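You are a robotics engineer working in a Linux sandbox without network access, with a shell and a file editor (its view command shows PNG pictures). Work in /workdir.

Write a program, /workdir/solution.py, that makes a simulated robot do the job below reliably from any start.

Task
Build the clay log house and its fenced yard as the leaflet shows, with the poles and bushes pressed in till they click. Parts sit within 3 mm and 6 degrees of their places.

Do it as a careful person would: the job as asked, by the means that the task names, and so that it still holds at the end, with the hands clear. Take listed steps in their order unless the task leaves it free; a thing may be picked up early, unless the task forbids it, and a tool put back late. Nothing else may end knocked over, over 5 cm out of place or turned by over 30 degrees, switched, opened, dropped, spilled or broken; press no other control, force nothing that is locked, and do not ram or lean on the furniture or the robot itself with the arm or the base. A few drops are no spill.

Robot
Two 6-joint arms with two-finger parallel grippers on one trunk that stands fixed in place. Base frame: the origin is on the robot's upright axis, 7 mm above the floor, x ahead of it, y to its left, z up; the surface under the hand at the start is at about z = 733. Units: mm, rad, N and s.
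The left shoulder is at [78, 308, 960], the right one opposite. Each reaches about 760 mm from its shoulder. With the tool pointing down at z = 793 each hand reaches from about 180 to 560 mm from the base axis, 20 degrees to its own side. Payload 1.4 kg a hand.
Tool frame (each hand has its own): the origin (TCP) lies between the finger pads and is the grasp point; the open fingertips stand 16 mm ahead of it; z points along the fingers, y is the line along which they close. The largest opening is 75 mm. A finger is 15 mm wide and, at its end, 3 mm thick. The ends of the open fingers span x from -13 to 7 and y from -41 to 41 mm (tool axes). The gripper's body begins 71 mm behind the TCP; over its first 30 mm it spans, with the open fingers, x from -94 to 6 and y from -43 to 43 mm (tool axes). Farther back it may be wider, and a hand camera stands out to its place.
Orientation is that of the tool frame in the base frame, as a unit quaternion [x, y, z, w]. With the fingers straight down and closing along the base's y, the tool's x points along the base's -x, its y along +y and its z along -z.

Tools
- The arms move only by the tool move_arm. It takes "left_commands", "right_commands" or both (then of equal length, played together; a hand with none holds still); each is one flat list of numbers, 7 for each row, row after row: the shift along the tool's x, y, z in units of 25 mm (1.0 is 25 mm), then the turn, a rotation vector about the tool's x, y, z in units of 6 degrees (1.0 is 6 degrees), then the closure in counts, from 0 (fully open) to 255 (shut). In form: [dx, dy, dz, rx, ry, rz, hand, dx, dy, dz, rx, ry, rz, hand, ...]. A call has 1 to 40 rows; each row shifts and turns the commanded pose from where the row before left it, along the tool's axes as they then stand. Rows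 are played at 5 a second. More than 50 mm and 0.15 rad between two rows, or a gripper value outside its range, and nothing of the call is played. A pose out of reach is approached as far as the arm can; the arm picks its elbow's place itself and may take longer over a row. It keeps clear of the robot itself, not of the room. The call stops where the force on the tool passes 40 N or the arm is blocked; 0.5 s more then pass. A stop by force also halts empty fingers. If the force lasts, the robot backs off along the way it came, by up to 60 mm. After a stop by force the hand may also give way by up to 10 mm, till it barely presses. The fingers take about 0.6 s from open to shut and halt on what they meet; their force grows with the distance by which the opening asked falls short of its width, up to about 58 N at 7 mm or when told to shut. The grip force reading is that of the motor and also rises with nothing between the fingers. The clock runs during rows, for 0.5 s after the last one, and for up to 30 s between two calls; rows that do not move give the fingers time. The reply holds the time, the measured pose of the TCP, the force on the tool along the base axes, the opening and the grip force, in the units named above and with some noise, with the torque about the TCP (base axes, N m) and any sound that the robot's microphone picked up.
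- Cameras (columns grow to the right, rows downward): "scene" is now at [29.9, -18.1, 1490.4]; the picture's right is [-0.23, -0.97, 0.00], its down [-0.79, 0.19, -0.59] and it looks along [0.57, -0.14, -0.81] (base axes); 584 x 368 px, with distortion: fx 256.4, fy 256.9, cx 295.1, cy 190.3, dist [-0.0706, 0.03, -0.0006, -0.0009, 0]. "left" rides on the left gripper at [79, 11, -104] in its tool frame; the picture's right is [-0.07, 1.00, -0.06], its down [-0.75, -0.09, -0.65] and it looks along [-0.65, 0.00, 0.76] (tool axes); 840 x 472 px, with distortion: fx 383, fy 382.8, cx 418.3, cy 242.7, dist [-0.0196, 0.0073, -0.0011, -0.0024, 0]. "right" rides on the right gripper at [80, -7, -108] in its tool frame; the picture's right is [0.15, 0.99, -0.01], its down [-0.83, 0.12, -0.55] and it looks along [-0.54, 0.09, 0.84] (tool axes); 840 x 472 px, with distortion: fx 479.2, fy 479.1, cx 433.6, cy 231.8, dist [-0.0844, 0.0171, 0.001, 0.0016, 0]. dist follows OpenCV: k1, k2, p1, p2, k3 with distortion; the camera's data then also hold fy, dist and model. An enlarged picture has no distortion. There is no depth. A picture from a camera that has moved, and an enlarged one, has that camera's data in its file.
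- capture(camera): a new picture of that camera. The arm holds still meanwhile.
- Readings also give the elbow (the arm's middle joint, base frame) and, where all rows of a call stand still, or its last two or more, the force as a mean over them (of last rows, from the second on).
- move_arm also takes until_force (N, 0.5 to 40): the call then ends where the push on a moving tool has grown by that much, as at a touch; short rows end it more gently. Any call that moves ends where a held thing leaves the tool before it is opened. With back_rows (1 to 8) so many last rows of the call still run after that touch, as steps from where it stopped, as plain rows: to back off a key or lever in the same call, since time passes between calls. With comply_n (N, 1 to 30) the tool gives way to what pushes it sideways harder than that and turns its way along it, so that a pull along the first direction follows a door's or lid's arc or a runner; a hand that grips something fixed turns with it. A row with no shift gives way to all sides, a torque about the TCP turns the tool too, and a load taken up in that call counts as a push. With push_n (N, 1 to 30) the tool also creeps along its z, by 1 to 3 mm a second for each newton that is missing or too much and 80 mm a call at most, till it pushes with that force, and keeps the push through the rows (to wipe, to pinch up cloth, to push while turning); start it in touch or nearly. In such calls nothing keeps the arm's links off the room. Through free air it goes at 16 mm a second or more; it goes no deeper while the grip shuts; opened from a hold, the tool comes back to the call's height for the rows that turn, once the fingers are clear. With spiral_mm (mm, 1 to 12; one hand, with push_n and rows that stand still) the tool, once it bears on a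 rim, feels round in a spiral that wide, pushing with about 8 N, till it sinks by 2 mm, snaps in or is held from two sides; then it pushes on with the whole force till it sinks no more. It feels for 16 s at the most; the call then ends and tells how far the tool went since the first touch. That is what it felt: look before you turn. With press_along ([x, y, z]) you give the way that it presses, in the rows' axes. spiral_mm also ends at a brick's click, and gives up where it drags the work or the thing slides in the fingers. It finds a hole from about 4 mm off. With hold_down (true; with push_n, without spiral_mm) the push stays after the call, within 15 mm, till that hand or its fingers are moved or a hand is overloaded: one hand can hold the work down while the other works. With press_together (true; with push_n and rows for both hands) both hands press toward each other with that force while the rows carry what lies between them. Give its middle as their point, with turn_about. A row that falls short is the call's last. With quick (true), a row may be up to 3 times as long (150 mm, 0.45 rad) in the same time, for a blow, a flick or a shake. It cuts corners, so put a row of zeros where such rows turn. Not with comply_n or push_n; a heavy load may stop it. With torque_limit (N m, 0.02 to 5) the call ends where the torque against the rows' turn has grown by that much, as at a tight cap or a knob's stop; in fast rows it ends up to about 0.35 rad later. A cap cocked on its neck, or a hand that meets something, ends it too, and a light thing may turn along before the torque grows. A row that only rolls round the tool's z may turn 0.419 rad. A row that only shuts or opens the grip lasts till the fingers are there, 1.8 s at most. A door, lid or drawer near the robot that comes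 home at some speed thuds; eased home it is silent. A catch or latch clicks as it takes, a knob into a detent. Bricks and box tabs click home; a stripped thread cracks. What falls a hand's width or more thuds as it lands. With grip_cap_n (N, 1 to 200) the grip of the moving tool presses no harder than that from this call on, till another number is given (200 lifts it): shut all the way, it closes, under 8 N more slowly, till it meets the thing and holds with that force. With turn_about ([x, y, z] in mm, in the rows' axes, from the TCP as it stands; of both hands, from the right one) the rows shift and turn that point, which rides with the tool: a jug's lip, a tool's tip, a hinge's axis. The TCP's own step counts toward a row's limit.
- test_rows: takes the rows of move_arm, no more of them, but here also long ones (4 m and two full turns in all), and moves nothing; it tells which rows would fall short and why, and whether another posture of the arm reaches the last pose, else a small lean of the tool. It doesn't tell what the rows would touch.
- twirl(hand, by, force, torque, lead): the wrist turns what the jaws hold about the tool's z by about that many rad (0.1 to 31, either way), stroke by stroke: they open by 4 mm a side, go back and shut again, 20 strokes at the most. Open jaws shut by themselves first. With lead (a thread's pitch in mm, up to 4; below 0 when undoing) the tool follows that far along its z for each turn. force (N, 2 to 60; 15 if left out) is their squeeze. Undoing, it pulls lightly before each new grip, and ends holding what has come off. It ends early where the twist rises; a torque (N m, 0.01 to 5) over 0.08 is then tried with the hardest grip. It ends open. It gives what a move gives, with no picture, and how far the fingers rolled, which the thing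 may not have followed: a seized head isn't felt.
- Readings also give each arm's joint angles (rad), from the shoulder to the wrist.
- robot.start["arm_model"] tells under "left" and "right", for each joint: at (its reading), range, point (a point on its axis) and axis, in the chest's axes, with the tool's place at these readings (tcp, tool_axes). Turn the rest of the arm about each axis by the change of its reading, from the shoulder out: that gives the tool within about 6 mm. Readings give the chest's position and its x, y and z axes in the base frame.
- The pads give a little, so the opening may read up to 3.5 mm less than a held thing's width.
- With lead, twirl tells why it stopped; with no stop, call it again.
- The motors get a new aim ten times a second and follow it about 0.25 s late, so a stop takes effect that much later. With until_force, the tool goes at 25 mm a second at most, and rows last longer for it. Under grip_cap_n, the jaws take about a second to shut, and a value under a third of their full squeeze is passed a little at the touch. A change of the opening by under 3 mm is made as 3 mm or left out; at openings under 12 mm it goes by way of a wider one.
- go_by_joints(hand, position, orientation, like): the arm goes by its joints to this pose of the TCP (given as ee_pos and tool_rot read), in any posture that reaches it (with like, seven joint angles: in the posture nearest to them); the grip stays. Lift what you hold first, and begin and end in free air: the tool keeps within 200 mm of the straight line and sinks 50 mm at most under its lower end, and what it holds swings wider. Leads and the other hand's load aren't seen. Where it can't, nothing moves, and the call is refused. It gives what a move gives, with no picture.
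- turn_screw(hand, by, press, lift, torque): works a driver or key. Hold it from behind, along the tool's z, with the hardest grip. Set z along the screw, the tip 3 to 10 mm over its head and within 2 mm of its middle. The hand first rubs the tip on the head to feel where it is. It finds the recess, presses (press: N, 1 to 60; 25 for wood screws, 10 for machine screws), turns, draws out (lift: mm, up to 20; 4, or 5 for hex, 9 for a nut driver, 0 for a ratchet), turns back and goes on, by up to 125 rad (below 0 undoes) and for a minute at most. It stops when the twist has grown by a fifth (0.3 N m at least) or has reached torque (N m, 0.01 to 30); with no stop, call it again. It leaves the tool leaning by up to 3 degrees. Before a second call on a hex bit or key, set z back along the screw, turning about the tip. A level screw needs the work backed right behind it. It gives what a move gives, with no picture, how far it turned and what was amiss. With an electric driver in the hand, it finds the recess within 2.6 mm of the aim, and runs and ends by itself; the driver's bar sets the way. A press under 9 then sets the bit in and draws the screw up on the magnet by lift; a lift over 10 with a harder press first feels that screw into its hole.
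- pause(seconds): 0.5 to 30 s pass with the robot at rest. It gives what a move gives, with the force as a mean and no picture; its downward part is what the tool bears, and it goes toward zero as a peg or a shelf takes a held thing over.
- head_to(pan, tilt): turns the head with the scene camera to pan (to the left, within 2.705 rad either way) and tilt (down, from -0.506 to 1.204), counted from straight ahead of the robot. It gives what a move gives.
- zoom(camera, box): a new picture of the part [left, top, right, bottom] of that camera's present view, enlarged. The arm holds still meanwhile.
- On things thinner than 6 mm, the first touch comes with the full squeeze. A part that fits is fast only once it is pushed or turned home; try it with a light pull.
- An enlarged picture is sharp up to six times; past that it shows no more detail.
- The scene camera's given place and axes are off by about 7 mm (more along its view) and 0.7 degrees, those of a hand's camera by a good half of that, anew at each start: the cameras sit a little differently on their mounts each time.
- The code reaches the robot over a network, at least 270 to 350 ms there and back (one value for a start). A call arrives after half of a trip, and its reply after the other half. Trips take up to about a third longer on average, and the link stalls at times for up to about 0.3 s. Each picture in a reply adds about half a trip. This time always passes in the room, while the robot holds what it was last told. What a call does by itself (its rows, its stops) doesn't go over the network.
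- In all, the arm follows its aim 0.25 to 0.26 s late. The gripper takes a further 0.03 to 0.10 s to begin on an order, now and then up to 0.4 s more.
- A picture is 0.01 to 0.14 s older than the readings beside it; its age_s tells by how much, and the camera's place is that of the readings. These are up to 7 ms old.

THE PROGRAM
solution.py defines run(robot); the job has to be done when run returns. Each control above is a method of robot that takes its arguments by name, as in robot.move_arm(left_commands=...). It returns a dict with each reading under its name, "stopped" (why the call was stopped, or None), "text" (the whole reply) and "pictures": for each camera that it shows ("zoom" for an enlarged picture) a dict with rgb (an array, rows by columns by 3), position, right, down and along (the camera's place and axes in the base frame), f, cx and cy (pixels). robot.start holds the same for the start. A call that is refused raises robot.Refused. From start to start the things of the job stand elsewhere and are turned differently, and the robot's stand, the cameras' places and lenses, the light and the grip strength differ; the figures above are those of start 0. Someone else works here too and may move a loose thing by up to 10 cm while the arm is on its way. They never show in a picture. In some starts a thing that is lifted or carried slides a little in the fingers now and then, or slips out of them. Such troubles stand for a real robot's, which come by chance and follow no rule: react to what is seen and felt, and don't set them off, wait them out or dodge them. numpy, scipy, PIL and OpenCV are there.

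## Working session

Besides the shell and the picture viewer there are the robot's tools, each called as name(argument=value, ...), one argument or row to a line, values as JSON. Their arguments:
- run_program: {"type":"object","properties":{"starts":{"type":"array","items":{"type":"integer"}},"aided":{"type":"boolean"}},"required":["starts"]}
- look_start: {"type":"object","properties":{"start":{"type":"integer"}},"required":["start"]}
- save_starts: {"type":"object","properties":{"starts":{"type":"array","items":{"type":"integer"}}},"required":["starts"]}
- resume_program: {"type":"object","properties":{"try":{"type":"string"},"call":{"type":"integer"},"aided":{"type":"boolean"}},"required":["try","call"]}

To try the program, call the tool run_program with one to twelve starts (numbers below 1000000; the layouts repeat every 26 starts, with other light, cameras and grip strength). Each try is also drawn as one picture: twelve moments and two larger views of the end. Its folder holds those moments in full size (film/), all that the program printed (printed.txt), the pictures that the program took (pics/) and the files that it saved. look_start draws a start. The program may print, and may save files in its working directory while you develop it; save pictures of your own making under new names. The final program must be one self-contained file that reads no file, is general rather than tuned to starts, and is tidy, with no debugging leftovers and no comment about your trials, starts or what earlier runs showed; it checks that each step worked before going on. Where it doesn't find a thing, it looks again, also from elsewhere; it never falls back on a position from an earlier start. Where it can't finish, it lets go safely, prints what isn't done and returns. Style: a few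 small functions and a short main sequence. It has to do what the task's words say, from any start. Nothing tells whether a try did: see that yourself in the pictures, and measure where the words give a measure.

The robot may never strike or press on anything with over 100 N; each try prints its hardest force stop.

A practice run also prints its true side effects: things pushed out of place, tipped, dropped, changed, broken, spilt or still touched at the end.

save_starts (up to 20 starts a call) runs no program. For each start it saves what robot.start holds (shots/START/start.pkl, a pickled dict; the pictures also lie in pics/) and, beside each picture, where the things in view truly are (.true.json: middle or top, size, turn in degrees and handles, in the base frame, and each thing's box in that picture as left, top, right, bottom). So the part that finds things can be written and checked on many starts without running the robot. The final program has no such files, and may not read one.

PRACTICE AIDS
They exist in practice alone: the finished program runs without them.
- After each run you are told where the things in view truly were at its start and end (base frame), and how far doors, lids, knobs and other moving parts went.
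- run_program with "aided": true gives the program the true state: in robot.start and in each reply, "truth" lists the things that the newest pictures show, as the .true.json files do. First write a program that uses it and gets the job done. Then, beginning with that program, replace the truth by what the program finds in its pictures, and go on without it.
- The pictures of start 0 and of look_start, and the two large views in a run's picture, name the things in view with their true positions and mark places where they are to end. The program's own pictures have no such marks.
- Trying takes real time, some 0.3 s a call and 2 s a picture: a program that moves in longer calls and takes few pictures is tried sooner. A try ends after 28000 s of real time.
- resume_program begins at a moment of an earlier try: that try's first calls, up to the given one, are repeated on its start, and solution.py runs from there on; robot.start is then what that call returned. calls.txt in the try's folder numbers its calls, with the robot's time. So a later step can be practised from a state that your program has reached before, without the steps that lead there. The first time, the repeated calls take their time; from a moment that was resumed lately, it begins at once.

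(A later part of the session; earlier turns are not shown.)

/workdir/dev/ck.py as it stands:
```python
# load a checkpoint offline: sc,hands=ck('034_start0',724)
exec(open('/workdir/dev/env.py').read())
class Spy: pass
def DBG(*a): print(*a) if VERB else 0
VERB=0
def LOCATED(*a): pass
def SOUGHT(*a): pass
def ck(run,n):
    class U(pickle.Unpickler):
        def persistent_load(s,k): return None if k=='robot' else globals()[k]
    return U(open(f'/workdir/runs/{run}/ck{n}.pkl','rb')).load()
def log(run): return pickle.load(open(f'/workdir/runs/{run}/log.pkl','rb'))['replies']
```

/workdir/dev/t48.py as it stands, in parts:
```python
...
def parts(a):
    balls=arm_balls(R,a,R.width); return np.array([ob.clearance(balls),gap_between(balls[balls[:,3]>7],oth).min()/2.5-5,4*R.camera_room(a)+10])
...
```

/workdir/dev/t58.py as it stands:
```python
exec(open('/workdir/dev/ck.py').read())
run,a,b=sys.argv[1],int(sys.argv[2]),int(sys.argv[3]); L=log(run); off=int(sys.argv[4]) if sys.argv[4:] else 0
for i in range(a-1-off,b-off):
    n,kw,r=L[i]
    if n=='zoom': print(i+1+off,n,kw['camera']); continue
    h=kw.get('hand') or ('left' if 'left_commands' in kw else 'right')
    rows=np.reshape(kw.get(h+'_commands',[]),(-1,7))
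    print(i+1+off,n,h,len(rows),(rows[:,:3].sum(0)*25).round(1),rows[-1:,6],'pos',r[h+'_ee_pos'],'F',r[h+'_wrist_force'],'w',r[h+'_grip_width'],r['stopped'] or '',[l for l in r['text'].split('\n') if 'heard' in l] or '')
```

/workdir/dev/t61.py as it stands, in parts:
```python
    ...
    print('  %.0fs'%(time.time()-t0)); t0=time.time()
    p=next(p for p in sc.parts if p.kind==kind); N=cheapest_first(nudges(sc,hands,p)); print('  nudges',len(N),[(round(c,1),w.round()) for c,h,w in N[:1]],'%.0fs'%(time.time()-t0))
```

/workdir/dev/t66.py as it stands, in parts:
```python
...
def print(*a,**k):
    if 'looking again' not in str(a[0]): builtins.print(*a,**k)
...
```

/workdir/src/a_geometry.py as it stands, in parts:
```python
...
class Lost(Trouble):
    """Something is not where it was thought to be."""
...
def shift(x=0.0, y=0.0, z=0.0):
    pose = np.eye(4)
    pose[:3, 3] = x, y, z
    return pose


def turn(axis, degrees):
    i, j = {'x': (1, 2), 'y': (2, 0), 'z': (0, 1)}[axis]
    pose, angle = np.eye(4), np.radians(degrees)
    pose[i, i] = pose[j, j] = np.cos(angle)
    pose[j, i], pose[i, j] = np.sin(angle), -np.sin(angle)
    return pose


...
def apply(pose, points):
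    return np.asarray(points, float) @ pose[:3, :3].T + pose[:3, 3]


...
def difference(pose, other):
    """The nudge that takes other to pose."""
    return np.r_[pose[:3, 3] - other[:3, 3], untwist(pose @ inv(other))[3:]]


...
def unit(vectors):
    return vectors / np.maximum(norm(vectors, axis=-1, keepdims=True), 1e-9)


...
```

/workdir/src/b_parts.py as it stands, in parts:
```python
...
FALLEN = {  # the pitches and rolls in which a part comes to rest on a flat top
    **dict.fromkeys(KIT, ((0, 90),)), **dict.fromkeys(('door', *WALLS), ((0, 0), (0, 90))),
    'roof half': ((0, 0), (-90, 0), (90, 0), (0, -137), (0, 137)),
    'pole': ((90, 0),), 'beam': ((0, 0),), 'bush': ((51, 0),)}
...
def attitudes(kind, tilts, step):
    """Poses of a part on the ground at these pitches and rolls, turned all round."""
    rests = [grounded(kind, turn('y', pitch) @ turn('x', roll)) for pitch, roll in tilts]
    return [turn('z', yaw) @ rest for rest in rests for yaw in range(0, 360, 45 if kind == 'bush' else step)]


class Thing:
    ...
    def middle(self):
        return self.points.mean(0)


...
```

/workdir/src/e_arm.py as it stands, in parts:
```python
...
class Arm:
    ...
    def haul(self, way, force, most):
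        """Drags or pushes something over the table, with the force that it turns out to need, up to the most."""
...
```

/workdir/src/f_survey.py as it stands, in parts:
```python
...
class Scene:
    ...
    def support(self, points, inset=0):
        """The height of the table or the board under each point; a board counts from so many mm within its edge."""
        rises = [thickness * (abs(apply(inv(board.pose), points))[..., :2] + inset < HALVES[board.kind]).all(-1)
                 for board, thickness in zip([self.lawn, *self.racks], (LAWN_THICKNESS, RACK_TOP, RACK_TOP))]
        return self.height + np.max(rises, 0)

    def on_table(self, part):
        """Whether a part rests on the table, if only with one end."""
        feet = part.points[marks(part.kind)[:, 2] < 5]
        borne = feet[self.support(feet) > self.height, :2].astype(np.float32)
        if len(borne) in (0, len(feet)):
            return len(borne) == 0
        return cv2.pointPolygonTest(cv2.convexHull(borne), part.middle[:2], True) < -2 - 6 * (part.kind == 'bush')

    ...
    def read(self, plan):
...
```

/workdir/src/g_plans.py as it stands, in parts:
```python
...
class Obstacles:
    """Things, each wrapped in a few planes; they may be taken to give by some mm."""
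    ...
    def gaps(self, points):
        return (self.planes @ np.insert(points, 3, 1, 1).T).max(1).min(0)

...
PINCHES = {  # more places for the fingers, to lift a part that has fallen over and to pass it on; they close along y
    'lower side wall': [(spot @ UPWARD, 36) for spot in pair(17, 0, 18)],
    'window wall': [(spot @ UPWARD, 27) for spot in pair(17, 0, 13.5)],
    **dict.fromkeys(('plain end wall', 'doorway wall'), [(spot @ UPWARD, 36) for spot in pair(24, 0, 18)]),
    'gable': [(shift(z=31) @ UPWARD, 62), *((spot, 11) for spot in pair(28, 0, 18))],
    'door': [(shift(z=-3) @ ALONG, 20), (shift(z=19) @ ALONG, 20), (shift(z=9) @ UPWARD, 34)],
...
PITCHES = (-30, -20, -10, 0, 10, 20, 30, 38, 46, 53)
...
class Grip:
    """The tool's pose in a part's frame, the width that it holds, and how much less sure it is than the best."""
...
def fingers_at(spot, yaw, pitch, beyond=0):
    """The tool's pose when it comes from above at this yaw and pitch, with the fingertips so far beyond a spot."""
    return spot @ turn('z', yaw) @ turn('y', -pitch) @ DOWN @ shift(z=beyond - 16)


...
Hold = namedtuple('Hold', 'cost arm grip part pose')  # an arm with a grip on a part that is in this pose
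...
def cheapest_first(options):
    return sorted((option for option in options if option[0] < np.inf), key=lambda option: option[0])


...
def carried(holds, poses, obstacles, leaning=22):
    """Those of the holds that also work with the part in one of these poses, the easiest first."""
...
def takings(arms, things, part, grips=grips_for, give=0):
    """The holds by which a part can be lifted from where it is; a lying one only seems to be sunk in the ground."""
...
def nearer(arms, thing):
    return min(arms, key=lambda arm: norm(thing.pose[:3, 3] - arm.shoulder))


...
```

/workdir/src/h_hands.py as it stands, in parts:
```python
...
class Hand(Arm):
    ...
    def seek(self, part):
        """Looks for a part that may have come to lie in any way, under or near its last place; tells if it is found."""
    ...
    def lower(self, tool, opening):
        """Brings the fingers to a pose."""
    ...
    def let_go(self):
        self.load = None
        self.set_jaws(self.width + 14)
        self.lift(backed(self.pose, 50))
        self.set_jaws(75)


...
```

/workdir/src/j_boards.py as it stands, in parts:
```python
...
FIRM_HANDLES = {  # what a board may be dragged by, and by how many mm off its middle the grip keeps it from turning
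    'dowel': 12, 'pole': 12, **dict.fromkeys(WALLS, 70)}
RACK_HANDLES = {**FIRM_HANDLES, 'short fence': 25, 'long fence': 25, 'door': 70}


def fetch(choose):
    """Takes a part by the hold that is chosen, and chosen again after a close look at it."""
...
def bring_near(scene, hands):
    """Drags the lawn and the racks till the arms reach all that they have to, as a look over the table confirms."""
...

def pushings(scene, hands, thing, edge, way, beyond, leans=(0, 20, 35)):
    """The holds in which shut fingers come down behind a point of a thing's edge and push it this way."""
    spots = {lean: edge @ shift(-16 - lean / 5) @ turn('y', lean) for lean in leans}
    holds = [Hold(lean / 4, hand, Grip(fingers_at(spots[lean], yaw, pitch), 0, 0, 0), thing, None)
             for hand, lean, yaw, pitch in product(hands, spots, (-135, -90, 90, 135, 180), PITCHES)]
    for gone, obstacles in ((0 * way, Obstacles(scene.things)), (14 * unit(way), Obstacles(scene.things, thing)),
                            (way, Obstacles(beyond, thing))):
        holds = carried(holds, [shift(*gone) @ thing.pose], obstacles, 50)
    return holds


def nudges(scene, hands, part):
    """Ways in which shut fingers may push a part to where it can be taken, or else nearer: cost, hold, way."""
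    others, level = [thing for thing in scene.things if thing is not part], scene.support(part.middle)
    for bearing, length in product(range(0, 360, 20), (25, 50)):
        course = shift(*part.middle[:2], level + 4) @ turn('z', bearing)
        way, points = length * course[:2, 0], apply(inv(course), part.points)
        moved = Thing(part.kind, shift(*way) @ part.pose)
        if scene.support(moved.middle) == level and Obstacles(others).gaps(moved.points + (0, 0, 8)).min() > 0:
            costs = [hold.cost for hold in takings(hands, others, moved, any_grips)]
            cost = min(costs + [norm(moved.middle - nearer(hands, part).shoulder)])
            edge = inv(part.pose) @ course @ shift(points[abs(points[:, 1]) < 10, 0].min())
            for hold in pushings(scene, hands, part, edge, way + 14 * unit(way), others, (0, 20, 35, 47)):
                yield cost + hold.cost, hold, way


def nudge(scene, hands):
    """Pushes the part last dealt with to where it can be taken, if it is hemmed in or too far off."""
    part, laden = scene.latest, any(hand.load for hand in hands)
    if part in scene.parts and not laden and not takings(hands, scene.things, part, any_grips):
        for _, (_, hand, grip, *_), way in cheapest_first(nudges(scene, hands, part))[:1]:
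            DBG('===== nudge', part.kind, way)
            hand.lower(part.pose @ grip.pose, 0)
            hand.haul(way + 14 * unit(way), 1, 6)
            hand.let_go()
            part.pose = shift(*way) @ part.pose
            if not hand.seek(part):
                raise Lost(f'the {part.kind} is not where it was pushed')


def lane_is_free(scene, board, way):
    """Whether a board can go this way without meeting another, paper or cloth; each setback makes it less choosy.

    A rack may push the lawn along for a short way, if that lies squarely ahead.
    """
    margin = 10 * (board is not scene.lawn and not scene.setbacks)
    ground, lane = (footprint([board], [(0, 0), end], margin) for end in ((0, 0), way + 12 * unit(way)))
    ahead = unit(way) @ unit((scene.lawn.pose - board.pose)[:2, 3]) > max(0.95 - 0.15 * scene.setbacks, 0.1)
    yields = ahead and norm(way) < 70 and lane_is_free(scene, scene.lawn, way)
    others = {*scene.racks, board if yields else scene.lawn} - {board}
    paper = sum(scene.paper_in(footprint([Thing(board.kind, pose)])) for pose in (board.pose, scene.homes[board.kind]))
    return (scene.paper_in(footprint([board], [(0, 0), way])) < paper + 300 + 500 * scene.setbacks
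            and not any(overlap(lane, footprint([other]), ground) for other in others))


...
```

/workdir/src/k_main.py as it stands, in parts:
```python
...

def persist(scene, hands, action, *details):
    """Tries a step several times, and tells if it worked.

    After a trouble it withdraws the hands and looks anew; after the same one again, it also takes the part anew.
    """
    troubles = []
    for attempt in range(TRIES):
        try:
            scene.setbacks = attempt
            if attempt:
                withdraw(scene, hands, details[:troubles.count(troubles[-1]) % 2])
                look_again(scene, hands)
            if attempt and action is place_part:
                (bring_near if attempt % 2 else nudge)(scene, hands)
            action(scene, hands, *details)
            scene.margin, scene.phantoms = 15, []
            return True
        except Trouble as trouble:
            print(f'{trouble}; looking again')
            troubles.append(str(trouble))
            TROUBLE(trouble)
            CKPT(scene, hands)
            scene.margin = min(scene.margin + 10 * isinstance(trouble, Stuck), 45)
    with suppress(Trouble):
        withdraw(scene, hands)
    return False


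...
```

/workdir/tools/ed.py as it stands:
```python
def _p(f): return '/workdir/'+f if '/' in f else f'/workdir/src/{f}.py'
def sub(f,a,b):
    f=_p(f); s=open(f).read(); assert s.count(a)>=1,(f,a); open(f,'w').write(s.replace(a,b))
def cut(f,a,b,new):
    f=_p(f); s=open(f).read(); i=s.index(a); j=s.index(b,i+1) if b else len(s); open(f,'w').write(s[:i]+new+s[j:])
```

```bash
cd /workdir && cat > /tmp/e.py <<'EOF'
exec(open('/workdir/tools/ed.py').read())
cut('j_boards','def pushings(','def lane_is_free','''def pushings(scene, hands, thing, edge, way, beyond, leans=(0, 20, 35), yaws=(-135, -90, 90, 135, 180)):
    """The holds in which shut fingers come down behind a point of a thing's edge and push it this way."""
    spots = {lean: edge @ shift(-16 - lean / 5) @ turn('y', lean) for lean in leans}
    holds = [Hold(lean / 4, hand, Grip(fingers_at(spots[lean], yaw, pitch), 0, 0, 0), thing, None)
             for hand, lean, yaw, pitch in product(hands, spots, yaws, PITCHES)]
    for gone, obstacles in ((0 * way, Obstacles(scene.things)), (14 * unit(way), Obstacles(scene.things, thing)),
                            (way, Obstacles(beyond, thing))):
        holds = carried(holds, [shift(*gone) @ thing.pose], obstacles, 50)
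    return holds


def nudges(scene, hands, part, sides):
    """Ways in which shut fingers may push a part to where it can be taken, or else nearer: cost, hold, way.

    They touch it at these shares of the way from its middle to its sides.
    """
    others, level = [thing for thing in scene.things if thing is not part], scene.support(part.middle)
    shoulder = nearer(hands, part).shoulder
    for bearing, length in product(range(0, 360, 20), (25, 50)):
        course = shift(*part.middle[:2], level + 4) @ turn('z', bearing)
        way, points = length * course[:2, 0], apply(inv(course), part.points)
        moved = Thing(part.kind, shift(*way) @ part.pose)
        if scene.support(moved.middle) == level and Obstacles(others).gaps(moved.points + (0, 0, 8)).min() > 0:
            costs = [hold.cost for hold in takings(hands, others, moved, any_grips)]
            costs += [4 * norm(moved.middle - shoulder)] * int(course[:3, 0] @ unit(shoulder - part.middle) > 0.2)
            for side in sides * bool(costs):
                aside = side * abs(points[:, 1] * (points[:, 1] * side > 0)).max()
                edge = inv(part.pose) @ course @ shift(points[abs(points[:, 1] - aside) < 10, 0].min(), aside)
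                for hold in pushings(scene, hands, part, edge, way + 14 * unit(way), others,
                                     (0, 20, 35, 47), (-135, -110, -90, -70, 70, 90, 110, 135, 180)):
                    yield min(costs) + hold.cost, hold, way


def nudge(scene, hands):
    """Pushes the part last dealt with till it can be taken, if it is hemmed in or too far off; tells if it did."""
    part, laden = scene.latest, any(hand.load for hand in hands)
    for count in range(4):
        if part not in scene.parts or laden or takings(hands, scene.things, part, any_grips):
            return count > 0
        choices = (cheapest_first(nudges(scene, hands, part, sides)) for sides in ([0], [-0.5, 0.5]))
        if not (pushes := next(filter(None, choices), None)):
            return count > 0
        _, (_, hand, grip, *_), way = pushes[0]
        DBG('===== nudge', part.kind, way)
        hand.lower(part.pose @ grip.pose, 0)
        hand.haul(way + 14 * unit(way), 1, 6)
        hand.let_go()
        part.pose = shift(*way) @ part.pose
        if not hand.seek(part):
            raise Lost(f'the {part.kind} is not where it was pushed')
    return True


''')
EOF
python3 /tmp/e.py; cat > dev/t63.py <<'EOF'
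exec(open('/workdir/dev/ck.py').read())
sc,hands=ck('060_start169',676)
g=[p for p in sc.parts if p.kind=='gable'][0]
def sim(p):
    out=[]
    for k in range(6):
        d=min(norm((p.middle-h.shoulder)[:2]) for h in hands)
        T=takings(hands,sc.things,p,any_grips)
        if T: return out+[f'{d:.0f} TAKE']
        t0=time.time()
        for sides in ([0],[-.5,.5]):
            N=cheapest_first(nudges(sc,hands,p,sides))
            if N: break
        if not N: return out+[f'{d:.0f} none']
        c,h,w=N[0]; out.append(f'{d:.0f} s{sides[-1]} {w.round()} {h.cost:.0f} {time.time()-t0:.0f}s'); p.pose=shift(*w*(1 if sides==[0] else .5))@p.pose
    return out
print(sim(g)); sc.parts.remove(g)
rs=np.random.RandomState(int(sys.argv[1]))
for i in range(14):
    kind=rs.choice(list(PINCHES)); A=attitudes(kind,FALLEN[kind],360); rest=A[rs.randint(len(A))]
    p=Thing(kind,turn('z',rs.uniform(0,360))@rest); r=rs.uniform(620,700); a=np.radians(rs.uniform(-22,-8))
    at=hands[0].shoulder[:2]+r*np.array([np.cos(a),np.sin(a)])
    p.pose=shift(*(at-p.middle[:2]),sc.height)@p.pose; sc.parts.append(p); print(kind,sim(p),flush=True); sc.parts.remove(p)
EOF
python3 dev/t63.py 0 > /tmp/a0 2>&1 & python3 dev/t63.py 1; wait; cat /tmp/a0
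```

```text
['679 s0 [-38. -32.] 49 1s', '655 s0 [-47.  17.] 50 2s', '606 s0 [-47. -17.] 13 3s', '571 TAKE']
door ['620 s0 [-9. 49.] 10 4s', '598 TAKE']
lower side wall ['651 TAKE']
beam ['654 s0 [-25.  43.] 33 3s', '621 TAKE']
bush ['622 TAKE']
long fence ['654 s0 [-25. -43.] 34 2s', '638 TAKE']
short fence ['697 s0.5 [-25.  43.] 53 5s', '679 s0 [-25.  43.] 49 2s', '644 s0 [ -4. -25.] 20 3s', '646 TAKE']
short fence ['689 s0 [-25.  43.] 55 2s', '658 s0 [-50.   0.] 43 3s', '608 TAKE']
pole ['634 s0 [-9. 49.] 14 4s', '619 TAKE']
long fence ['697 s0 [-9. 49.] 51 2s', '677 s0 [-47. -17.] 50 2s', '635 TAKE']
gable ['675 TAKE']
doorway wall ['673 s0 [-47.  17.] 50 2s', '623 s0 [ -9. -49.] 8 3s', '631 TAKE']
plain end wall ['626 s0 [-47.  17.] 31 3s', '576 s0 [-47.  17.] 8 5s', '526 s0 [-19. -16.] 9 1s', '512 s0.5 [-25. -43.] 4 4s', '507 none']
doorway wall ['630 s0 [-38. -32.] 27 3s', '602 TAKE']
beam ['637 s0 [-47. -17.] 30 4s', '598 TAKE']
['679 s0 [-38. -32.] 49 1s', '655 s0 [-47.  17.] 50 2s', '606 s0 [-47. -17.] 13 3s', '571 TAKE']
door ['664 s0 [-47. -17.] 49 2s', '624 TAKE']
door ['691 s0 [-25.  43.] 50 2s', '661 s0 [-47. -17.] 48 2s', '616 s0 [-50.   0.] 42 3s', '567 s0 [-38. -32.] 28 2s', '535 TAKE']
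roof half ['662 none']
door ['627 s0 [-47. -17.] 14 3s', '591 TAKE']
doorway wall ['690 s0 [-25. -43.] 53 2s', '673 s0 [-38. -32.] 49 2s', '643 s0 [-47.  17.] 42 2s', '593 s0 [-25. -43.] 8 4s', '583 TAKE']
pole ['662 s0 [-47.  17.] 43 3s', '612 s0 [-23.   9.] 13 4s', '587 TAKE']
long fence ['631 s0 [-50.   0.] 38 3s', '582 TAKE']
roof half ['635 TAKE']
plain end wall ['669 TAKE']
gable ['675 s0 [-38. -32.] 47 2s', '649 s0 [-38.  32.] 47 2s', '602 TAKE']
pole ['628 s0 [-25. -43.] 16 4s', '611 TAKE']
short fence ['637 s0 [-25. -43.] 18 3s', '630 TAKE']
doorway wall ['623 s0 [-38. -32.] 15 3s', '594 TAKE']
short fence ['637 s0 [ -9. -49.] 15 3s', '647 TAKE']
```

```bash
cd /workdir && grep -n -A8 "^FALLEN" src/*.py; grep -n -A10 "^def attitudes" src/*.py; cat > /tmp/t.py <<'EOF'
exec(open('/workdir/dev/t63.py').read().split('print(sim(g))')[0])
sc.parts.remove(g)
rs=np.random.RandomState(1)
for i in range(14):
    kind=rs.choice(list(PINCHES)); A=attitudes(kind,FALLEN[kind],360); rest=A[rs.randint(len(A))]
    p=Thing(kind,turn('z',rs.uniform(0,360))@rest); r=rs.uniform(620,700); a=np.radians(rs.uniform(-22,-8))
    at=hands[0].shoulder[:2]+r*np.array([np.cos(a),np.sin(a)])
    if i==11:
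      p.pose=shift(*(at-p.middle[:2]),sc.height)@p.pose; sc.parts.append(p); print(p.pose, p.middle);print(kind,sim(p),flush=True); print(p.middle); sc.parts.remove(p)
print([(q.kind,q.middle) for q in sc.parts])
EOF
python3 /tmp/t.py
```

```text
src/b_parts.py:125:FALLEN = {  # the pitches and rolls in which a part comes to rest on a flat top
src/b_parts.py-126-    **dict.fromkeys(KIT, ((0, 90),)), **dict.fromkeys(('door', *WALLS), ((0, 0), (0, 90))),
src/b_parts.py-127-    'roof half': ((0, 0), (-90, 0), (90, 0), (0, -137), (0, 137)),
src/b_parts.py-128-    'pole': ((90, 0),), 'beam': ((0, 0),), 'bush': ((51, 0),)}
src/b_parts.py-129-
src/b_parts.py-130-
src/b_parts.py-131-def ball_lying(tilt=51):
src/b_parts.py-132-    """The pose of a bush on the ground; at the least tilt its peg touches too."""
src/b_parts.py-133-    return shift(z=12) @ turn('y', tilt) @ inv(BALL_MIDDLE)
src/b_parts.py:156:def attitudes(kind, tilts, step):
src/b_parts.py-157-    """Poses of a part on the ground at these pitches and rolls, turned all round."""
src/b_parts.py-158-    rests = [grounded(kind, turn('y', pitch) @ turn('x', roll)) for pitch, roll in tilts]
src/b_parts.py-159-    return [turn('z', yaw) @ rest for rest in rests for yaw in range(0, 360, 45 if kind == 'bush' else step)]
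src/b_parts.py-160-
src/b_parts.py-161-
src/b_parts.py-162-class Thing:
src/b_parts.py-163-    misses = 0  # how often the fingers have shut on nothing where it seemed to be
src/b_parts.py-164-
src/b_parts.py-165-    def __init__(self, kind, pose):
src/b_parts.py-166-        self.kind, self.pose = kind, pose
[[  0.17  -0.     0.98 643.08]
 [  0.98   0.    -0.17 140.59]
 [  0.     1.     0.   735.23]
 [  0.     0.     0.     1.  ]] [662.34 134.56 735.1 ]
plain end wall ['626 s0 [-47.  17.] 31 3s', '576 s0 [-47.  17.] 8 5s', '526 s0 [-19. -16.] 9 1s', '512 s0.5 [-25. -43.] 4 3s', '507 none']
[536.72 131.04 735.1 ]
[('roof half', array([ 556.46, -346.28,  773.31])), ('roof half', array([ 534.22, -478.64,  770.35])), ('beam', array([ 336.44, -317.9 ,  750.3 ]))]
```

```bash
cd /workdir && cat > /tmp/e.py <<'EOF'
exec(open('/workdir/tools/ed.py').read())
cut('j_boards','def nudges(','def lane_is_free','''def nudges(scene, hands, part):
    """Ways in which shut fingers may push or turn a part so that it can be taken, or else nearer: cost, hold, way."""
    others, level = [thing for thing in scene.things if thing is not part], scene.support(part.middle)
    shoulder = nearer(hands, part).shoulder
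    for bearing, (length, side) in product(range(0, 360, 20), ((25, 0), (50, 0), (30, -1), (30, 1))):
        course = shift(*part.middle[:2], level + 4) @ turn('z', bearing)
        way, points = length * course[:2, 0], apply(inv(course), part.points)[:, :2]
        aside = 0.6 * side * (side * points[:, 1]).max()
        touch = np.array([points[abs(points[:, 1] - aside) < 10, 0].min(), aside])
        spin = length * aside / (points.var(0).sum() + touch @ touch)
        motion = course @ shift(length - spin * aside, spin * touch[0]) @ turn('z', -np.degrees(spin)) @ inv(course)
        moved = Thing(part.kind, motion @ part.pose)
        if scene.support(moved.middle) == level and Obstacles(others).gaps(moved.points + (0, 0, 8)).min() > 0:
            gain = norm(part.middle - shoulder) - norm(moved.middle - shoulder)
            costs = [hold.cost for hold in takings(hands, others, moved, any_grips)] + [500 - 4 * gain] * int(gain > 5)
            for hold in costs and pushings(scene, hands, part, inv(part.pose) @ course @ shift(*touch),
                                           way + 14 * unit(way), others, FAR_PUSHES):
                yield min(costs) + hold.cost + 10 * abs(side), hold._replace(pose=moved.pose), way


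def nudge(scene, hands):
    """Pushes the part last dealt with till it can be taken, if it is hemmed in or too far off; tells if it did."""
    part, laden, count = scene.latest, any(hand.load for hand in hands), 0
    while count < 4 and part in scene.parts and not laden and not takings(hands, scene.things, part, any_grips):
        if not (pushes := cheapest_first(nudges(scene, hands, part))):
            break
        _, (_, hand, grip, _, moved), way = pushes[0]
        DBG('===== nudge', part.kind, way)
        hand.lower(part.pose @ grip.pose, 0)
        hand.haul(way + 14 * unit(way), 1, 6)
        hand.let_go()
        part.pose, count = moved, count + 1
        if not hand.seek(part):
            raise Lost(f'the {part.kind} is not where it was pushed')
    return count > 0


''')
cut('j_boards','def pushings(','    for gone, obstacles','''def pushings(scene, hands, thing, edge, way, beyond, slants=PUSHES):
    """The holds in which shut fingers come down behind a point of a thing's edge and push it this way."""
    spots = {lean: edge @ shift(-16 - lean / 5) @ turn('y', lean) for lean, _ in slants}
    holds = [Hold(lean / 4, hand, Grip(fingers_at(spots[lean], yaw, pitch), 0, 0, 0), thing, None)
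             for hand, (lean, yaw), pitch in product(hands, slants, PITCHES)]
''')
sub('j_boards','''RACK_HANDLES = {**FIRM_HANDLES, 'short fence': 25, 'long fence': 25, 'door': 70}
''','''RACK_HANDLES = {**FIRM_HANDLES, 'short fence': 25, 'long fence': 25, 'door': 70}
PUSHES = [*product((0, 20, 35), (-135, -90, 90, 135, 180))]  # how pushing fingers may lean and be turned
FAR_PUSHES = [*product((0, 20, 35, 47), (-135, -110, -90, -70, 70, 90, 110, 135, 180))]
''')
sub('k_main','''                (bring_near if attempt % 2 else nudge)(scene, hands)
''','''                make_reachable(scene, hands)
''')
sub('k_main','''def persist(''','''def make_reachable(scene, hands):
    """Nudges a part that lies on the table; otherwise it tries dragging the boards and nudging by turns."""
    stray = scene.latest in scene.parts and scene.on_table(scene.latest)
    if scene.setbacks % 2 == 0:
        nudge(scene, hands)
    elif not (stray and nudge(scene, hands)):
        bring_near(scene, hands)


def persist(''')
sub('dev/t63.py','''        for sides in ([0],[-.5,.5]):
            N=cheapest_first(nudges(sc,hands,p,sides))
            if N: break
''','''        N=cheapest_first(nudges(sc,hands,p))
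''')
sub('dev/t63.py',"s{sides[-1]} {w.round()}","{w.round()} {difference(h.pose,p.pose)[5]:.0f}deg")
sub('dev/t63.py',"p.pose=shift(*w*(1 if sides==[0] else .5))@p.pose","p.pose=h.pose")
EOF
python3 /tmp/e.py; python3 dev/t63.py 0 > /tmp/a0 2>&1 & python3 dev/t63.py 1; wait; cat /tmp/a0; grep -n -B1 -A6 "def on_table\|def riders\|def support" src/f_survey.py; grep -n -A22 "^def marks" src/*.py
```

```text
['679 [-38. -32.] -0deg 49 4s', '655 [-47.  17.] 0deg 50 5s', '606 [-47. -17.] 0deg 13 8s', '571 TAKE']
door ['620 [-9. 49.] 0deg 10 8s', '598 TAKE']
lower side wall ['651 TAKE']
beam ['654 [-15.  26.] -25deg 13 8s', '640 TAKE']
bush ['622 TAKE']
long fence ['654 [-25. -43.] 0deg 34 6s', '638 TAKE']
short fence ['697 [-28. -10.] 19deg 54 4s', '682 [-25.  43.] 0deg 50 4s', '645 [-38.  32.] 0deg 38 6s', '599 TAKE']
short fence ['689 [-25.  43.] -0deg 55 4s', '658 [-50.   0.] 0deg 43 6s', '608 TAKE']
pole ['634 [-9. 49.] -0deg 14 8s', '619 TAKE']
long fence ['697 [-9. 49.] 0deg 51 5s', '677 [-47. -17.] 0deg 50 5s', '635 TAKE']
gable ['675 TAKE']
doorway wall ['673 [-28.  10.] -26deg 46 4s', '654 TAKE']
plain end wall ['626 [-47.  17.] 0deg 31 6s', '576 [-30.   0.] -28deg 9 8s', '560 TAKE']
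doorway wall ['630 [-23. -19.] 27deg 8 5s', '624 TAKE']
beam ['637 [-47. -17.] 0deg 30 7s', '598 TAKE']
['679 [-38. -32.] -0deg 49 4s', '655 [-47.  17.] 0deg 50 5s', '606 [-47. -17.] 0deg 13 8s', '571 TAKE']
door ['664 [-47. -17.] -0deg 49 5s', '624 TAKE']
door ['691 [-25.  43.] 0deg 50 4s', '661 [-23. -19.] 90deg 38 5s', '645 TAKE']
roof half ['662 [-28. -10.] 16deg 52 5s', '644 [-19. -16.] -0deg 44 5s', '630 TAKE']
door ['627 [-47. -17.] 0deg 14 8s', '591 TAKE']
doorway wall ['690 [-25. -43.] -0deg 53 4s', '673 [-38. -32.] -0deg 49 4s', '643 [-47.  17.] 0deg 42 5s', '593 [-25. -43.] 0deg 8 8s', '583 TAKE']
pole ['662 [-47.  17.] 0deg 43 7s', '612 [-28. -10.] 36deg 9 10s', '600 TAKE']
long fence ['631 [-50.   0.] 0deg 38 6s', '582 TAKE']
roof half ['635 TAKE']
plain end wall ['669 TAKE']
gable ['675 [-38. -32.] -0deg 47 3s', '649 [ -5. -30.] 17deg 8 4s', '662 TAKE']
pole ['628 [-25. -43.] -0deg 16 8s', '611 TAKE']
short fence ['637 [-25. -43.] 0deg 18 5s', '630 TAKE']
doorway wall ['623 [-38. -32.] -0deg 15 5s', '594 TAKE']
short fence ['637 [ -9. -49.] -0deg 15 6s', '647 TAKE']
199-
200:    def support(self, points, inset=0):
201-        """The height of the table or the board under each point; a board counts from so many mm within its edge."""
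202-        rises = [thickness * (abs(apply(inv(board.pose), points))[..., :2] + inset < HALVES[board.kind]).all(-1)
203-                 for board, thickness in zip([self.lawn, *self.racks], (LAWN_THICKNESS, RACK_TOP, RACK_TOP))]
204-        return self.height + np.max(rises, 0)
205-
206:    def on_table(self, part):
207-        """Whether a part rests on the table, if only with one end."""
208-        feet = part.points[marks(part.kind)[:, 2] < 5]
209-        borne = feet[self.support(feet) > self.height, :2].astype(np.float32)
210-        if len(borne) in (0, len(feet)):
211-            return len(borne) == 0
212-        return cv2.pointPolygonTest(cv2.convexHull(borne), part.middle[:2], True) < -2 - 6 * (part.kind == 'bush')
--
217-
218:    def riders(self, board):
219-        return [part for part in self.parts
220-                if (abs(apply(inv(board.pose), part.middle))[:2] < HALVES[board.kind]).all()]
221-
222-    def way_home(self, board):
223-        """The shift and the turn that take a board back to where it lay at first."""
224-        change = difference(self.homes[board.kind], board.pose)
src/b_parts.py:141:def marks(kind):
src/b_parts.py-142-    """Points spread over a part."""
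src/b_parts.py-143-    points = np.hstack([np.linspace(piece, piece.mean(0), 6) for piece in pieces_of(kind, np.eye(4))]).reshape(-1, 3)
src/b_parts.py-144-    chosen, distances = [], 1000 - points[:, 2]
src/b_parts.py-145-    while distances.max() > 9:
src/b_parts.py-146-        chosen.append(points[distances.argmax()])
src/b_parts.py-147-        distances = np.minimum(distances, norm(points - chosen[-1], axis=1))
src/b_parts.py-148-    return np.array(chosen)
src/b_parts.py-149-
src/b_parts.py-150-
src/b_parts.py-151-def grounded(kind, pose):
src/b_parts.py-152-    """The pose, shifted so that the part touches the ground with its middle over the origin."""
src/b_parts.py-153-    return shift(*-apply(pose, marks(kind).mean(0))[:2], -np.vstack(pieces_of(kind, pose))[:, 2].min()) @ pose
src/b_parts.py-154-
src/b_parts.py-155-
src/b_parts.py-156-def attitudes(kind, tilts, step):
src/b_parts.py-157-    """Poses of a part on the ground at these pitches and rolls, turned all round."""
src/b_parts.py-158-    rests = [grounded(kind, turn('y', pitch) @ turn('x', roll)) for pitch, roll in tilts]
src/b_parts.py-159-    return [turn('z', yaw) @ rest for rest in rests for yaw in range(0, 360, 45 if kind == 'bush' else step)]
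src/b_parts.py-160-
src/b_parts.py-161-
src/b_parts.py-162-class Thing:
src/b_parts.py-163-    misses = 0  # how often the fingers have shut on nothing where it seemed to be
```

```bash
cd /workdir && cat mk.sh; cat /tmp/one.py; MAIN=/tmp/one.py ./mk.sh 060_start169 676
```

```text
#!/bin/bash
# mk.sh [run call]
cd /workdir; cat src/*.py ${MAIN:-} dev/dbg.py > solution.py
if [ -n "$1" ]; then echo "RESUME=('$1',$2)" >> solution.py; else echo "RESUME=None" >> solution.py; fi
python3 -c "compile(open('solution.py').read(),'s','exec')"
_pp=place_part
def place_part(scene,hands,kind,place):
    if STATE.get('done',0)>=1: raise SystemError('enough')
    _pp(scene,hands,kind,place); STATE['done']=STATE.get('done',0)+1
```

resume_program(
  try="060_start169",
  call=676,
)

```text
start 169: the program ran to its end; ended at 1548 s after 151 calls; force stops 0; side effects: none; picture: runs/061_start169/film.png
truly, at the start (base frame, mm): log house lawn middle [543.0, -115.0, 769.0], turned -130.0 degrees; lower side wall middle [651.0, 220.0, 753.0], turned 60.0 degrees; lower side wall middle [581.0, 103.0, 753.0], turned 59.0 degrees; doorway wall middle [531.0, 133.0, 753.0], turned -121.0 degrees; plain end wall middle [602.0, 250.0, 753.0], turned -121.0 degrees; window wall middle [552.0, 280.0, 749.0], turned -121.0 degrees; window wall middle [482.0, 163.0, 749.0], turned 59.0 degrees; log gable middle [701.0, 190.0, 767.0], turned 59.0 degrees; log gable middle [631.0, 73.0, 767.0], turned 59.0 degrees; plank door middle [423.0, -511.0, 752.0], turned 77.0 degrees; ridge beam middle [332.0, -319.0, 748.0], turned 78.0 degrees; roof half middle [546.0, -348.0, 775.0], turned 74.0 degrees; roof half middle [527.0, -485.0, 768.0], turned 176.0 degrees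; long fence middle [467.0, -323.0, 756.0], turned 77.0 degrees; long fence middle [443.0, -425.0, 756.0], turned 77.0 degrees; short fence middle [419.0, -294.0, 756.0], turned 77.0 degrees
truly, at the end (base frame, mm): log house lawn middle [341.0, -9.0, 769.0], turned -133.0 degrees; lower side wall middle [397.0, -3.0, 766.0], turned -43.0 degrees; lower side wall middle [340.0, -65.0, 766.0], turned -43.0 degrees; doorway wall middle [345.0, -12.0, 766.0], turned 48.0 degrees; plain end wall middle [393.0, -56.0, 766.0], turned 47.0 degrees; window wall middle [341.0, -65.0, 798.0], turned 138.0 degrees; window wall middle [398.0, -3.0, 798.0], turned -42.0 degrees; log gable middle [345.0, -12.0, 816.0], turned -133.0 degrees; log gable middle [446.0, -73.0, 747.0], turned -134.0 degrees; ridge beam middle [332.0, -320.0, 749.0], turned 79.0 degrees; roof half middle [547.0, -348.0, 775.0], turned 75.0 degrees; roof half middle [527.0, -485.0, 768.0], turned 176.0 degrees; long fence middle [388.0, 59.0, 761.0], turned 138.0 degrees; long fence middle [277.0, -61.0, 761.0], turned 138.0 degrees; short fence middle [307.0, 81.0, 761.0], turned -133.0 degrees; short fence middle [249.0, 18.0, 761.0], turned 48.0 degrees
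no gable can be brought to its place; looking again
the gable is not where it was pushed; looking again
the gable is not where it was; looking again
stopped (left hand): the arm was blocked (forearm on something outside); the commanded pose is now the measured one; looking again
stopped (left hand): the arm was blocked (hand on something outside); the commanded pose is now the measured one; looking again
stopped (left hand): the arm was blocked (forearm on something outside); the commanded pose is now the measured one; looking again
stopped (left hand): the arm was blocked (hand on something outside); the commanded pose is now the measured one; looking again
stopped (left hand): the arm was blocked (hand on something outside); the commanded pose is now the measured one; looking again
stopped (left hand): the arm was blocked (hand on something outside); the commanded pose is now the measured one; looking again
the fingers miss the plain end wall; looking again
Not built: gable, beam, roof half, roof half
real s 819 cpu 366
```

```bash
cd /workdir && cat tools/d.sh; W=170 tools/d.sh 061_start169 | head -120
```

```text
# d.sh RUN [fromcall] [tocall]
grep -vE "\]  (lawn|trim|rack|seated) |arrangement \[\]|^cal|^ -?[0-9]" /workdir/runs/$1/dbg.txt | awk -v a=${2:-0} -v b=${3:-99999} '/^\[/{n=substr($1,2)+0} n>=a&&n<=b' | grep -vE "loose .* False 0\.[3-9]" | sed -E 's/ +/ /g; s/\[ /[/g; s/ [0-9]+s\]/]/; s/\. / /g' | cut -c1-${W:-190}
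ckpt 676
ckpt 676
[676] ===== gable
[676] TROUBLE Stuck('no gable can be brought to its place') next_move < <lambda> < fetch < place_part < place_part | 
ckpt 676
[682] sought #1 gable 0.64 [669.4 79.2 735.7 74.3 61.5 62.4] 
[697] surveyed; missing [] wall [466 -13.5]
[697] ===== nudge gable [-8.7 49.2]
[715] sought #2 gable 0.48 [660.2 140.7 733.6 76.9 55.2 57.3] 
[715] ===== nudge gable [-47 17.1]
[731] sought #3 gable 0.56 [600.7 157.8 735.9 78.7 58.5 54.6] 
[731] ===== nudge gable [-47 17.1]
[748] sought #4 gable 0.19 [649.2 96.9 742.2 -101.3 50.9 122.2] 
[750] sought #5 gable 0.15 [561.7 190.8 739.9 92.5 63.7 52.8] 
[750] TROUBLE Lost('the gable is not where it was pushed') nudge < make_reachable | 
ckpt 750
[755] sought #6 gable 0.17 [572.2 152.4 781.3 103.2 5.2 109.6] 
[757] sought #7 gable 0.2 [553.5 174.9 738.5 80.1 58.4 53.9] 
[772] loose roof half False 0.29 [537.2 -481.4 766.3]
[772] loose gable False 0.03 [217.3 291 760.7]
[772] loose gable True 0.03 [310.1 -100 767.2]
[772] surveyed; missing [] wall [466 -13.5]
[776] located #8 gable 0.1 [-1.2 -10.1 2.5 -0.4 -0.1 -9.1] 0.10 0.11 0.12 0.16 
[776] TROUBLE Lost('the gable is not where it was') examine < fetch < place_part < place_part | 
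ckpt 776
[778] TROUBLE Trouble('stopped (left hand): the arm was blocked (forearm on something outside); the commanded pose is now the measured one') heed < jump < travel < face <
ckpt 778
[780] TROUBLE Trouble('stopped (left hand): the arm was blocked (hand on something outside); the commanded pose is now the measured one') heed < jump < travel < face < se
ckpt 780
[782] TROUBLE Trouble('stopped (left hand): the arm was blocked (forearm on something outside); the commanded pose is now the measured one') heed < jump < travel < face <
ckpt 782
[784] TROUBLE Trouble('stopped (left hand): the arm was blocked (hand on something outside); the commanded pose is now the measured one') heed < jump < travel < face < se
ckpt 784
[786] TROUBLE Trouble('stopped (left hand): the arm was blocked (hand on something outside); the commanded pose is now the measured one') heed < jump < travel < face < se
ckpt 786
[788] TROUBLE Trouble('stopped (left hand): the arm was blocked (hand on something outside); the commanded pose is now the measured one') heed < jump < travel < face < se
ckpt 788
[793] sought #9 gable 0.12 [359.9 286.2 720.3 5.4 -57.2 -120.9] 
[795] sought #10 gable 0.17 [450.6 451.9 740.9 49.2 92.5 43 ] 
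[810] loose gable False 0.1 [637 641.5 762.6]
[810] loose gable True 0.03 [304.4 -94.7 766.7]
[810] surveyed; missing [] wall [466 -13.5]
[810] arrangement [('lawn', array([-26., 27.]))]
[810] ===== drag lawn [-26.1 27.3] left plain end wall [-26.1 27.3]
[822] gripped [-0.5 -12.2 19.9 -2.2 -1.3 -0.6] 0.0
[822] TROUBLE Lost('the fingers miss the plain end wall') grasp < drag < bring_near < make_reachable | 
ckpt 822
```

View /workdir/runs/061_start169/film.png

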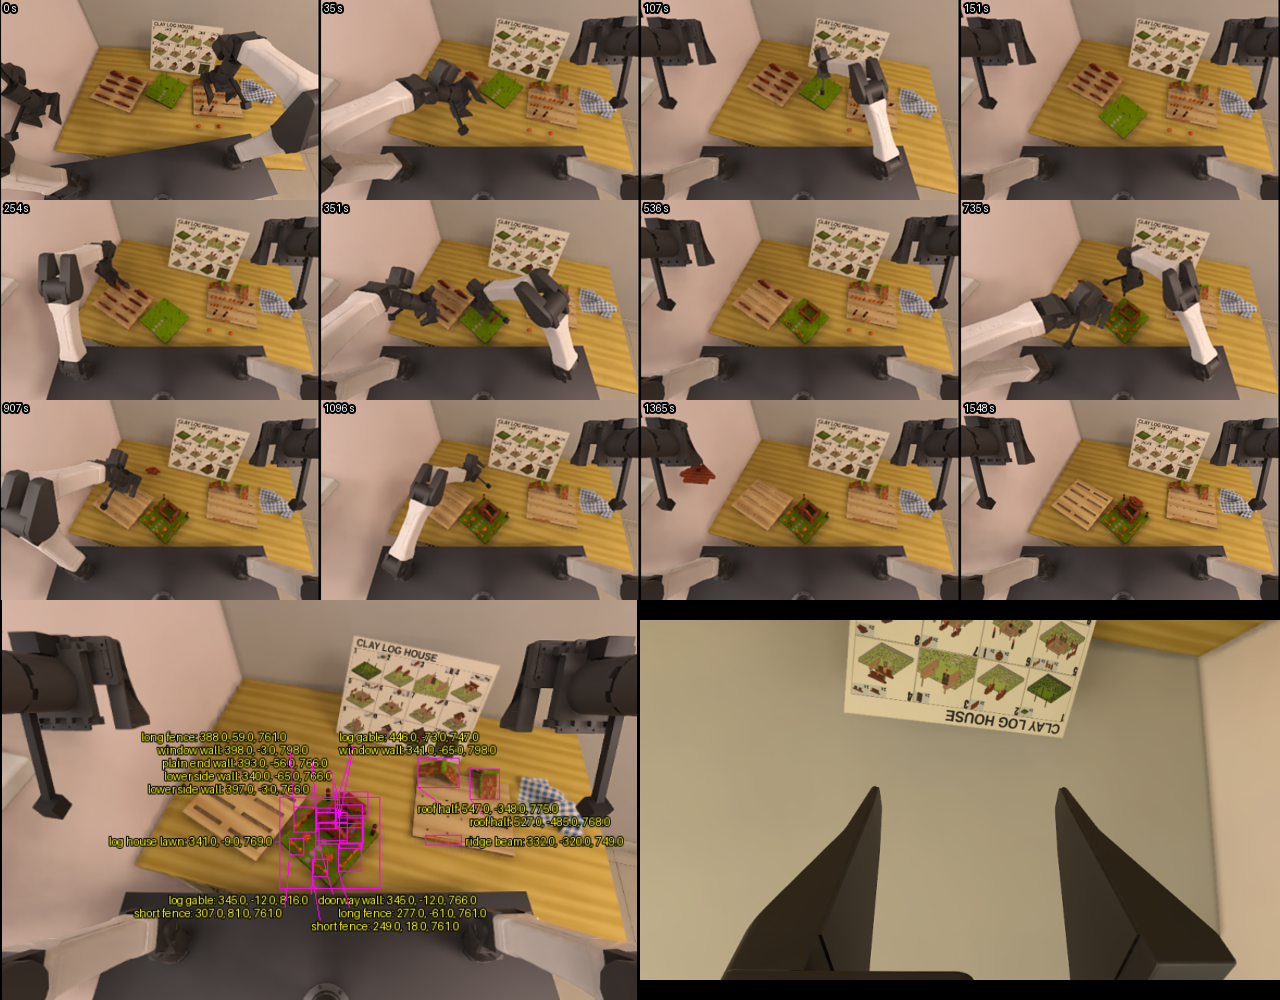

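```bash
cd /workdir && python3 dev/t58.py 061_start169 731 790 | cut -c1-220; ls runs/061_start169 | head -50 | tr '\n' ' '; cat tools/o.py
```

```text
calls.txt ck676.pkl ck750.pkl ck776.pkl ck778.pkl ck780.pkl ck782.pkl ck784.pkl ck786.pkl ck788.pkl ck822.pkl dbg.txt film film.png g008.pkl k001.pkl k002.pkl k003.pkl k004.pkl k005.pkl k006.pkl k007.pkl k009.pkl k010.pkl log.pkl o001.jpg o001.pkl o002.jpg o002.pkl o003.jpg o003.pkl o004.jpg o004.pkl o005.jpg o005.pkl o006.jpg o006.pkl o007.jpg o007.pkl o008.jpg o008.pkl o009.jpg o009.pkl o010.jpg o010.pkl pics printed.txt s697.jpg s697.pkl s772.jpg import sys,cv2,numpy as np
sys.path.insert(0,'/workdir/tools'); from mont import mont
d=sys.argv[1]; s=float(sys.argv[2]); ims=[cv2.imread(f'/workdir/runs/{d}/o{int(n):03d}.jpg') for n in sys.argv[3:]]
w=max(i.shape[1] for i in ims); ims=[np.pad(i,((0,0),(0,w-i.shape[1]),(0,0))) for i in ims]
cv2.imwrite('/workdir/v/a.png',mont(ims,1 if s>.6 else 2,s))Traceback (most recent call last):
  File "/workdir/dev/t58.py", line 4, in <module>
    n,kw,r=L[i]
           ~^^^
IndexError: list index out of range
```

```bash
cd /workdir && python3 dev/t58.py 061_start169 55 72 | cut -c1-220; python3 dev/t58.py 061_start169 96 106 | cut -c1-220; python3 tools/o.py 061_start169 0.45 3 4 5 6
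```

```text
55 zoom left
56 go_by_joints left 0 [0. 0. 0.] [] pos [661.7, 130.5, 803.6] F [-7.1, 2.5, -0.2] w 74.9  
57 move_arm left 4 [20.8 -2.1 23.5] [255.] pos [663.6, 130.8, 779.0] F [-6.2, 2.0, 1.9] w 0.0  
58 move_arm left 1 [ 0.7 -2.8  1.7] [255.] pos [664.5, 128.0, 778.2] F [5.2, -2.2, 1.6] w 0.0  
59 move_arm left 4 [16.5  3.8 20.5] [255.] pos [664.1, 130.0, 751.8] F [1.2, -0.7, 1.5] w 0.0  
60 move_arm left 1 [ 2.5 -3.3  3.1] [255.] pos [663.7, 127.9, 747.7] F [-1.4, 0.8, 1.6] w 0.0  
61 move_arm left 4 [ 15.1   4.4 -20.6] [255.] pos [647.7, 134.6, 747.1] F [5.4, -1.5, 1.7] w 0.0  
62 move_arm left 4 [ 21.3  -0.1 -12.5] [255.] pos [627.2, 141.2, 746.7] F [3.1, -1.9, 0.1] w 0.0  
63 move_arm left 4 [ 20.9   0.9 -12.4] [255.] pos [607.8, 146.2, 748.0] F [7.7, -3.0, 0.2] w 0.0  
64 move_arm left 4 [6.  2.3 0.1] [255.] pos [607.0, 147.5, 747.4] F [3.0, -1.5, 1.5] w 0.0  
65 move_arm left 2 [-25.2  -4.2   2. ] [255.] pos [607.1, 145.5, 747.8] F [-3.1, 1.3, -0.1] w 0.0  
66 move_arm left 1 [-0. -0.  0.] [207.] pos [608.3, 145.1, 748.4] F [1.9, -0.9, -0.3] w 1.2  
67 move_arm left 6 [-41.1  -0.6 -43.4] [207.] pos [603.5, 146.6, 789.0] F [-1.0, -1.1, -2.2] w 1.4  
68 move_arm left 1 [ 0.  0. -0.] [0.] pos [604.0, 147.4, 792.7] F [6.5, -1.7, -3.4] w 1.4  
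69 go_by_joints left 0 [0. 0. 0.] [] pos [577.9, 176.1, 887.7] F [3.0, -1.9, 0.7] w 1.7  
70 zoom left
71 go_by_joints left 0 [0. 0. 0.] [] pos [512.4, 216.8, 851.7] F [1.6, 0.0, 0.1] w 1.7  
72 zoom left
96 zoom scene
97 go_by_joints left 0 [0. 0. 0.] [] pos [370.0, 359.5, 844.7] F [3.1, 1.5, -1.6] w 2.4  
98 zoom left
99 go_by_joints left 0 [0. 0. 0.] [] pos [401.4, 333.2, 840.2] F [-3.2, -0.9, -0.7] w 2.4  
100 zoom left
101 go_by_joints left 0 [0. 0. 0.] [] pos [328.0, 299.2, 1189.7] F [0.8, 0.4, 1.2] w 2.4  
102 go_by_joints left 0 [0. 0. 0.] [] pos [293.8, 404.8, 928.5] F [0.5, -0.4, -0.1] w 2.4 stopped (left hand): the arm was blocked (forearm on something outside); the commanded pose is now the measured one 
103 go_by_joints left 0 [0. 0. 0.] [] pos [330.3, 299.1, 1182.6] F [-1.9, -0.2, -5.8] w 2.4  
104 go_by_joints left 0 [0. 0. 0.] [] pos [293.6, 404.6, 928.0] F [2.4, 1.2, 1.0] w 2.4 stopped (left hand): the arm was blocked (hand on something outside); the commanded pose is now the measured one 
105 go_by_joints left 0 [0. 0. 0.] [] pos [330.2, 299.5, 1184.9] F [1.5, 0.3, 0.6] w 2.4  
106 go_by_joints left 0 [0. 0. 0.] [] pos [296.3, 405.2, 928.3] F [0.6, -0.9, -1.3] w 2.4 stopped (left hand): the arm was blocked (forearm on something outside); the commanded pose is now the measured one 
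```

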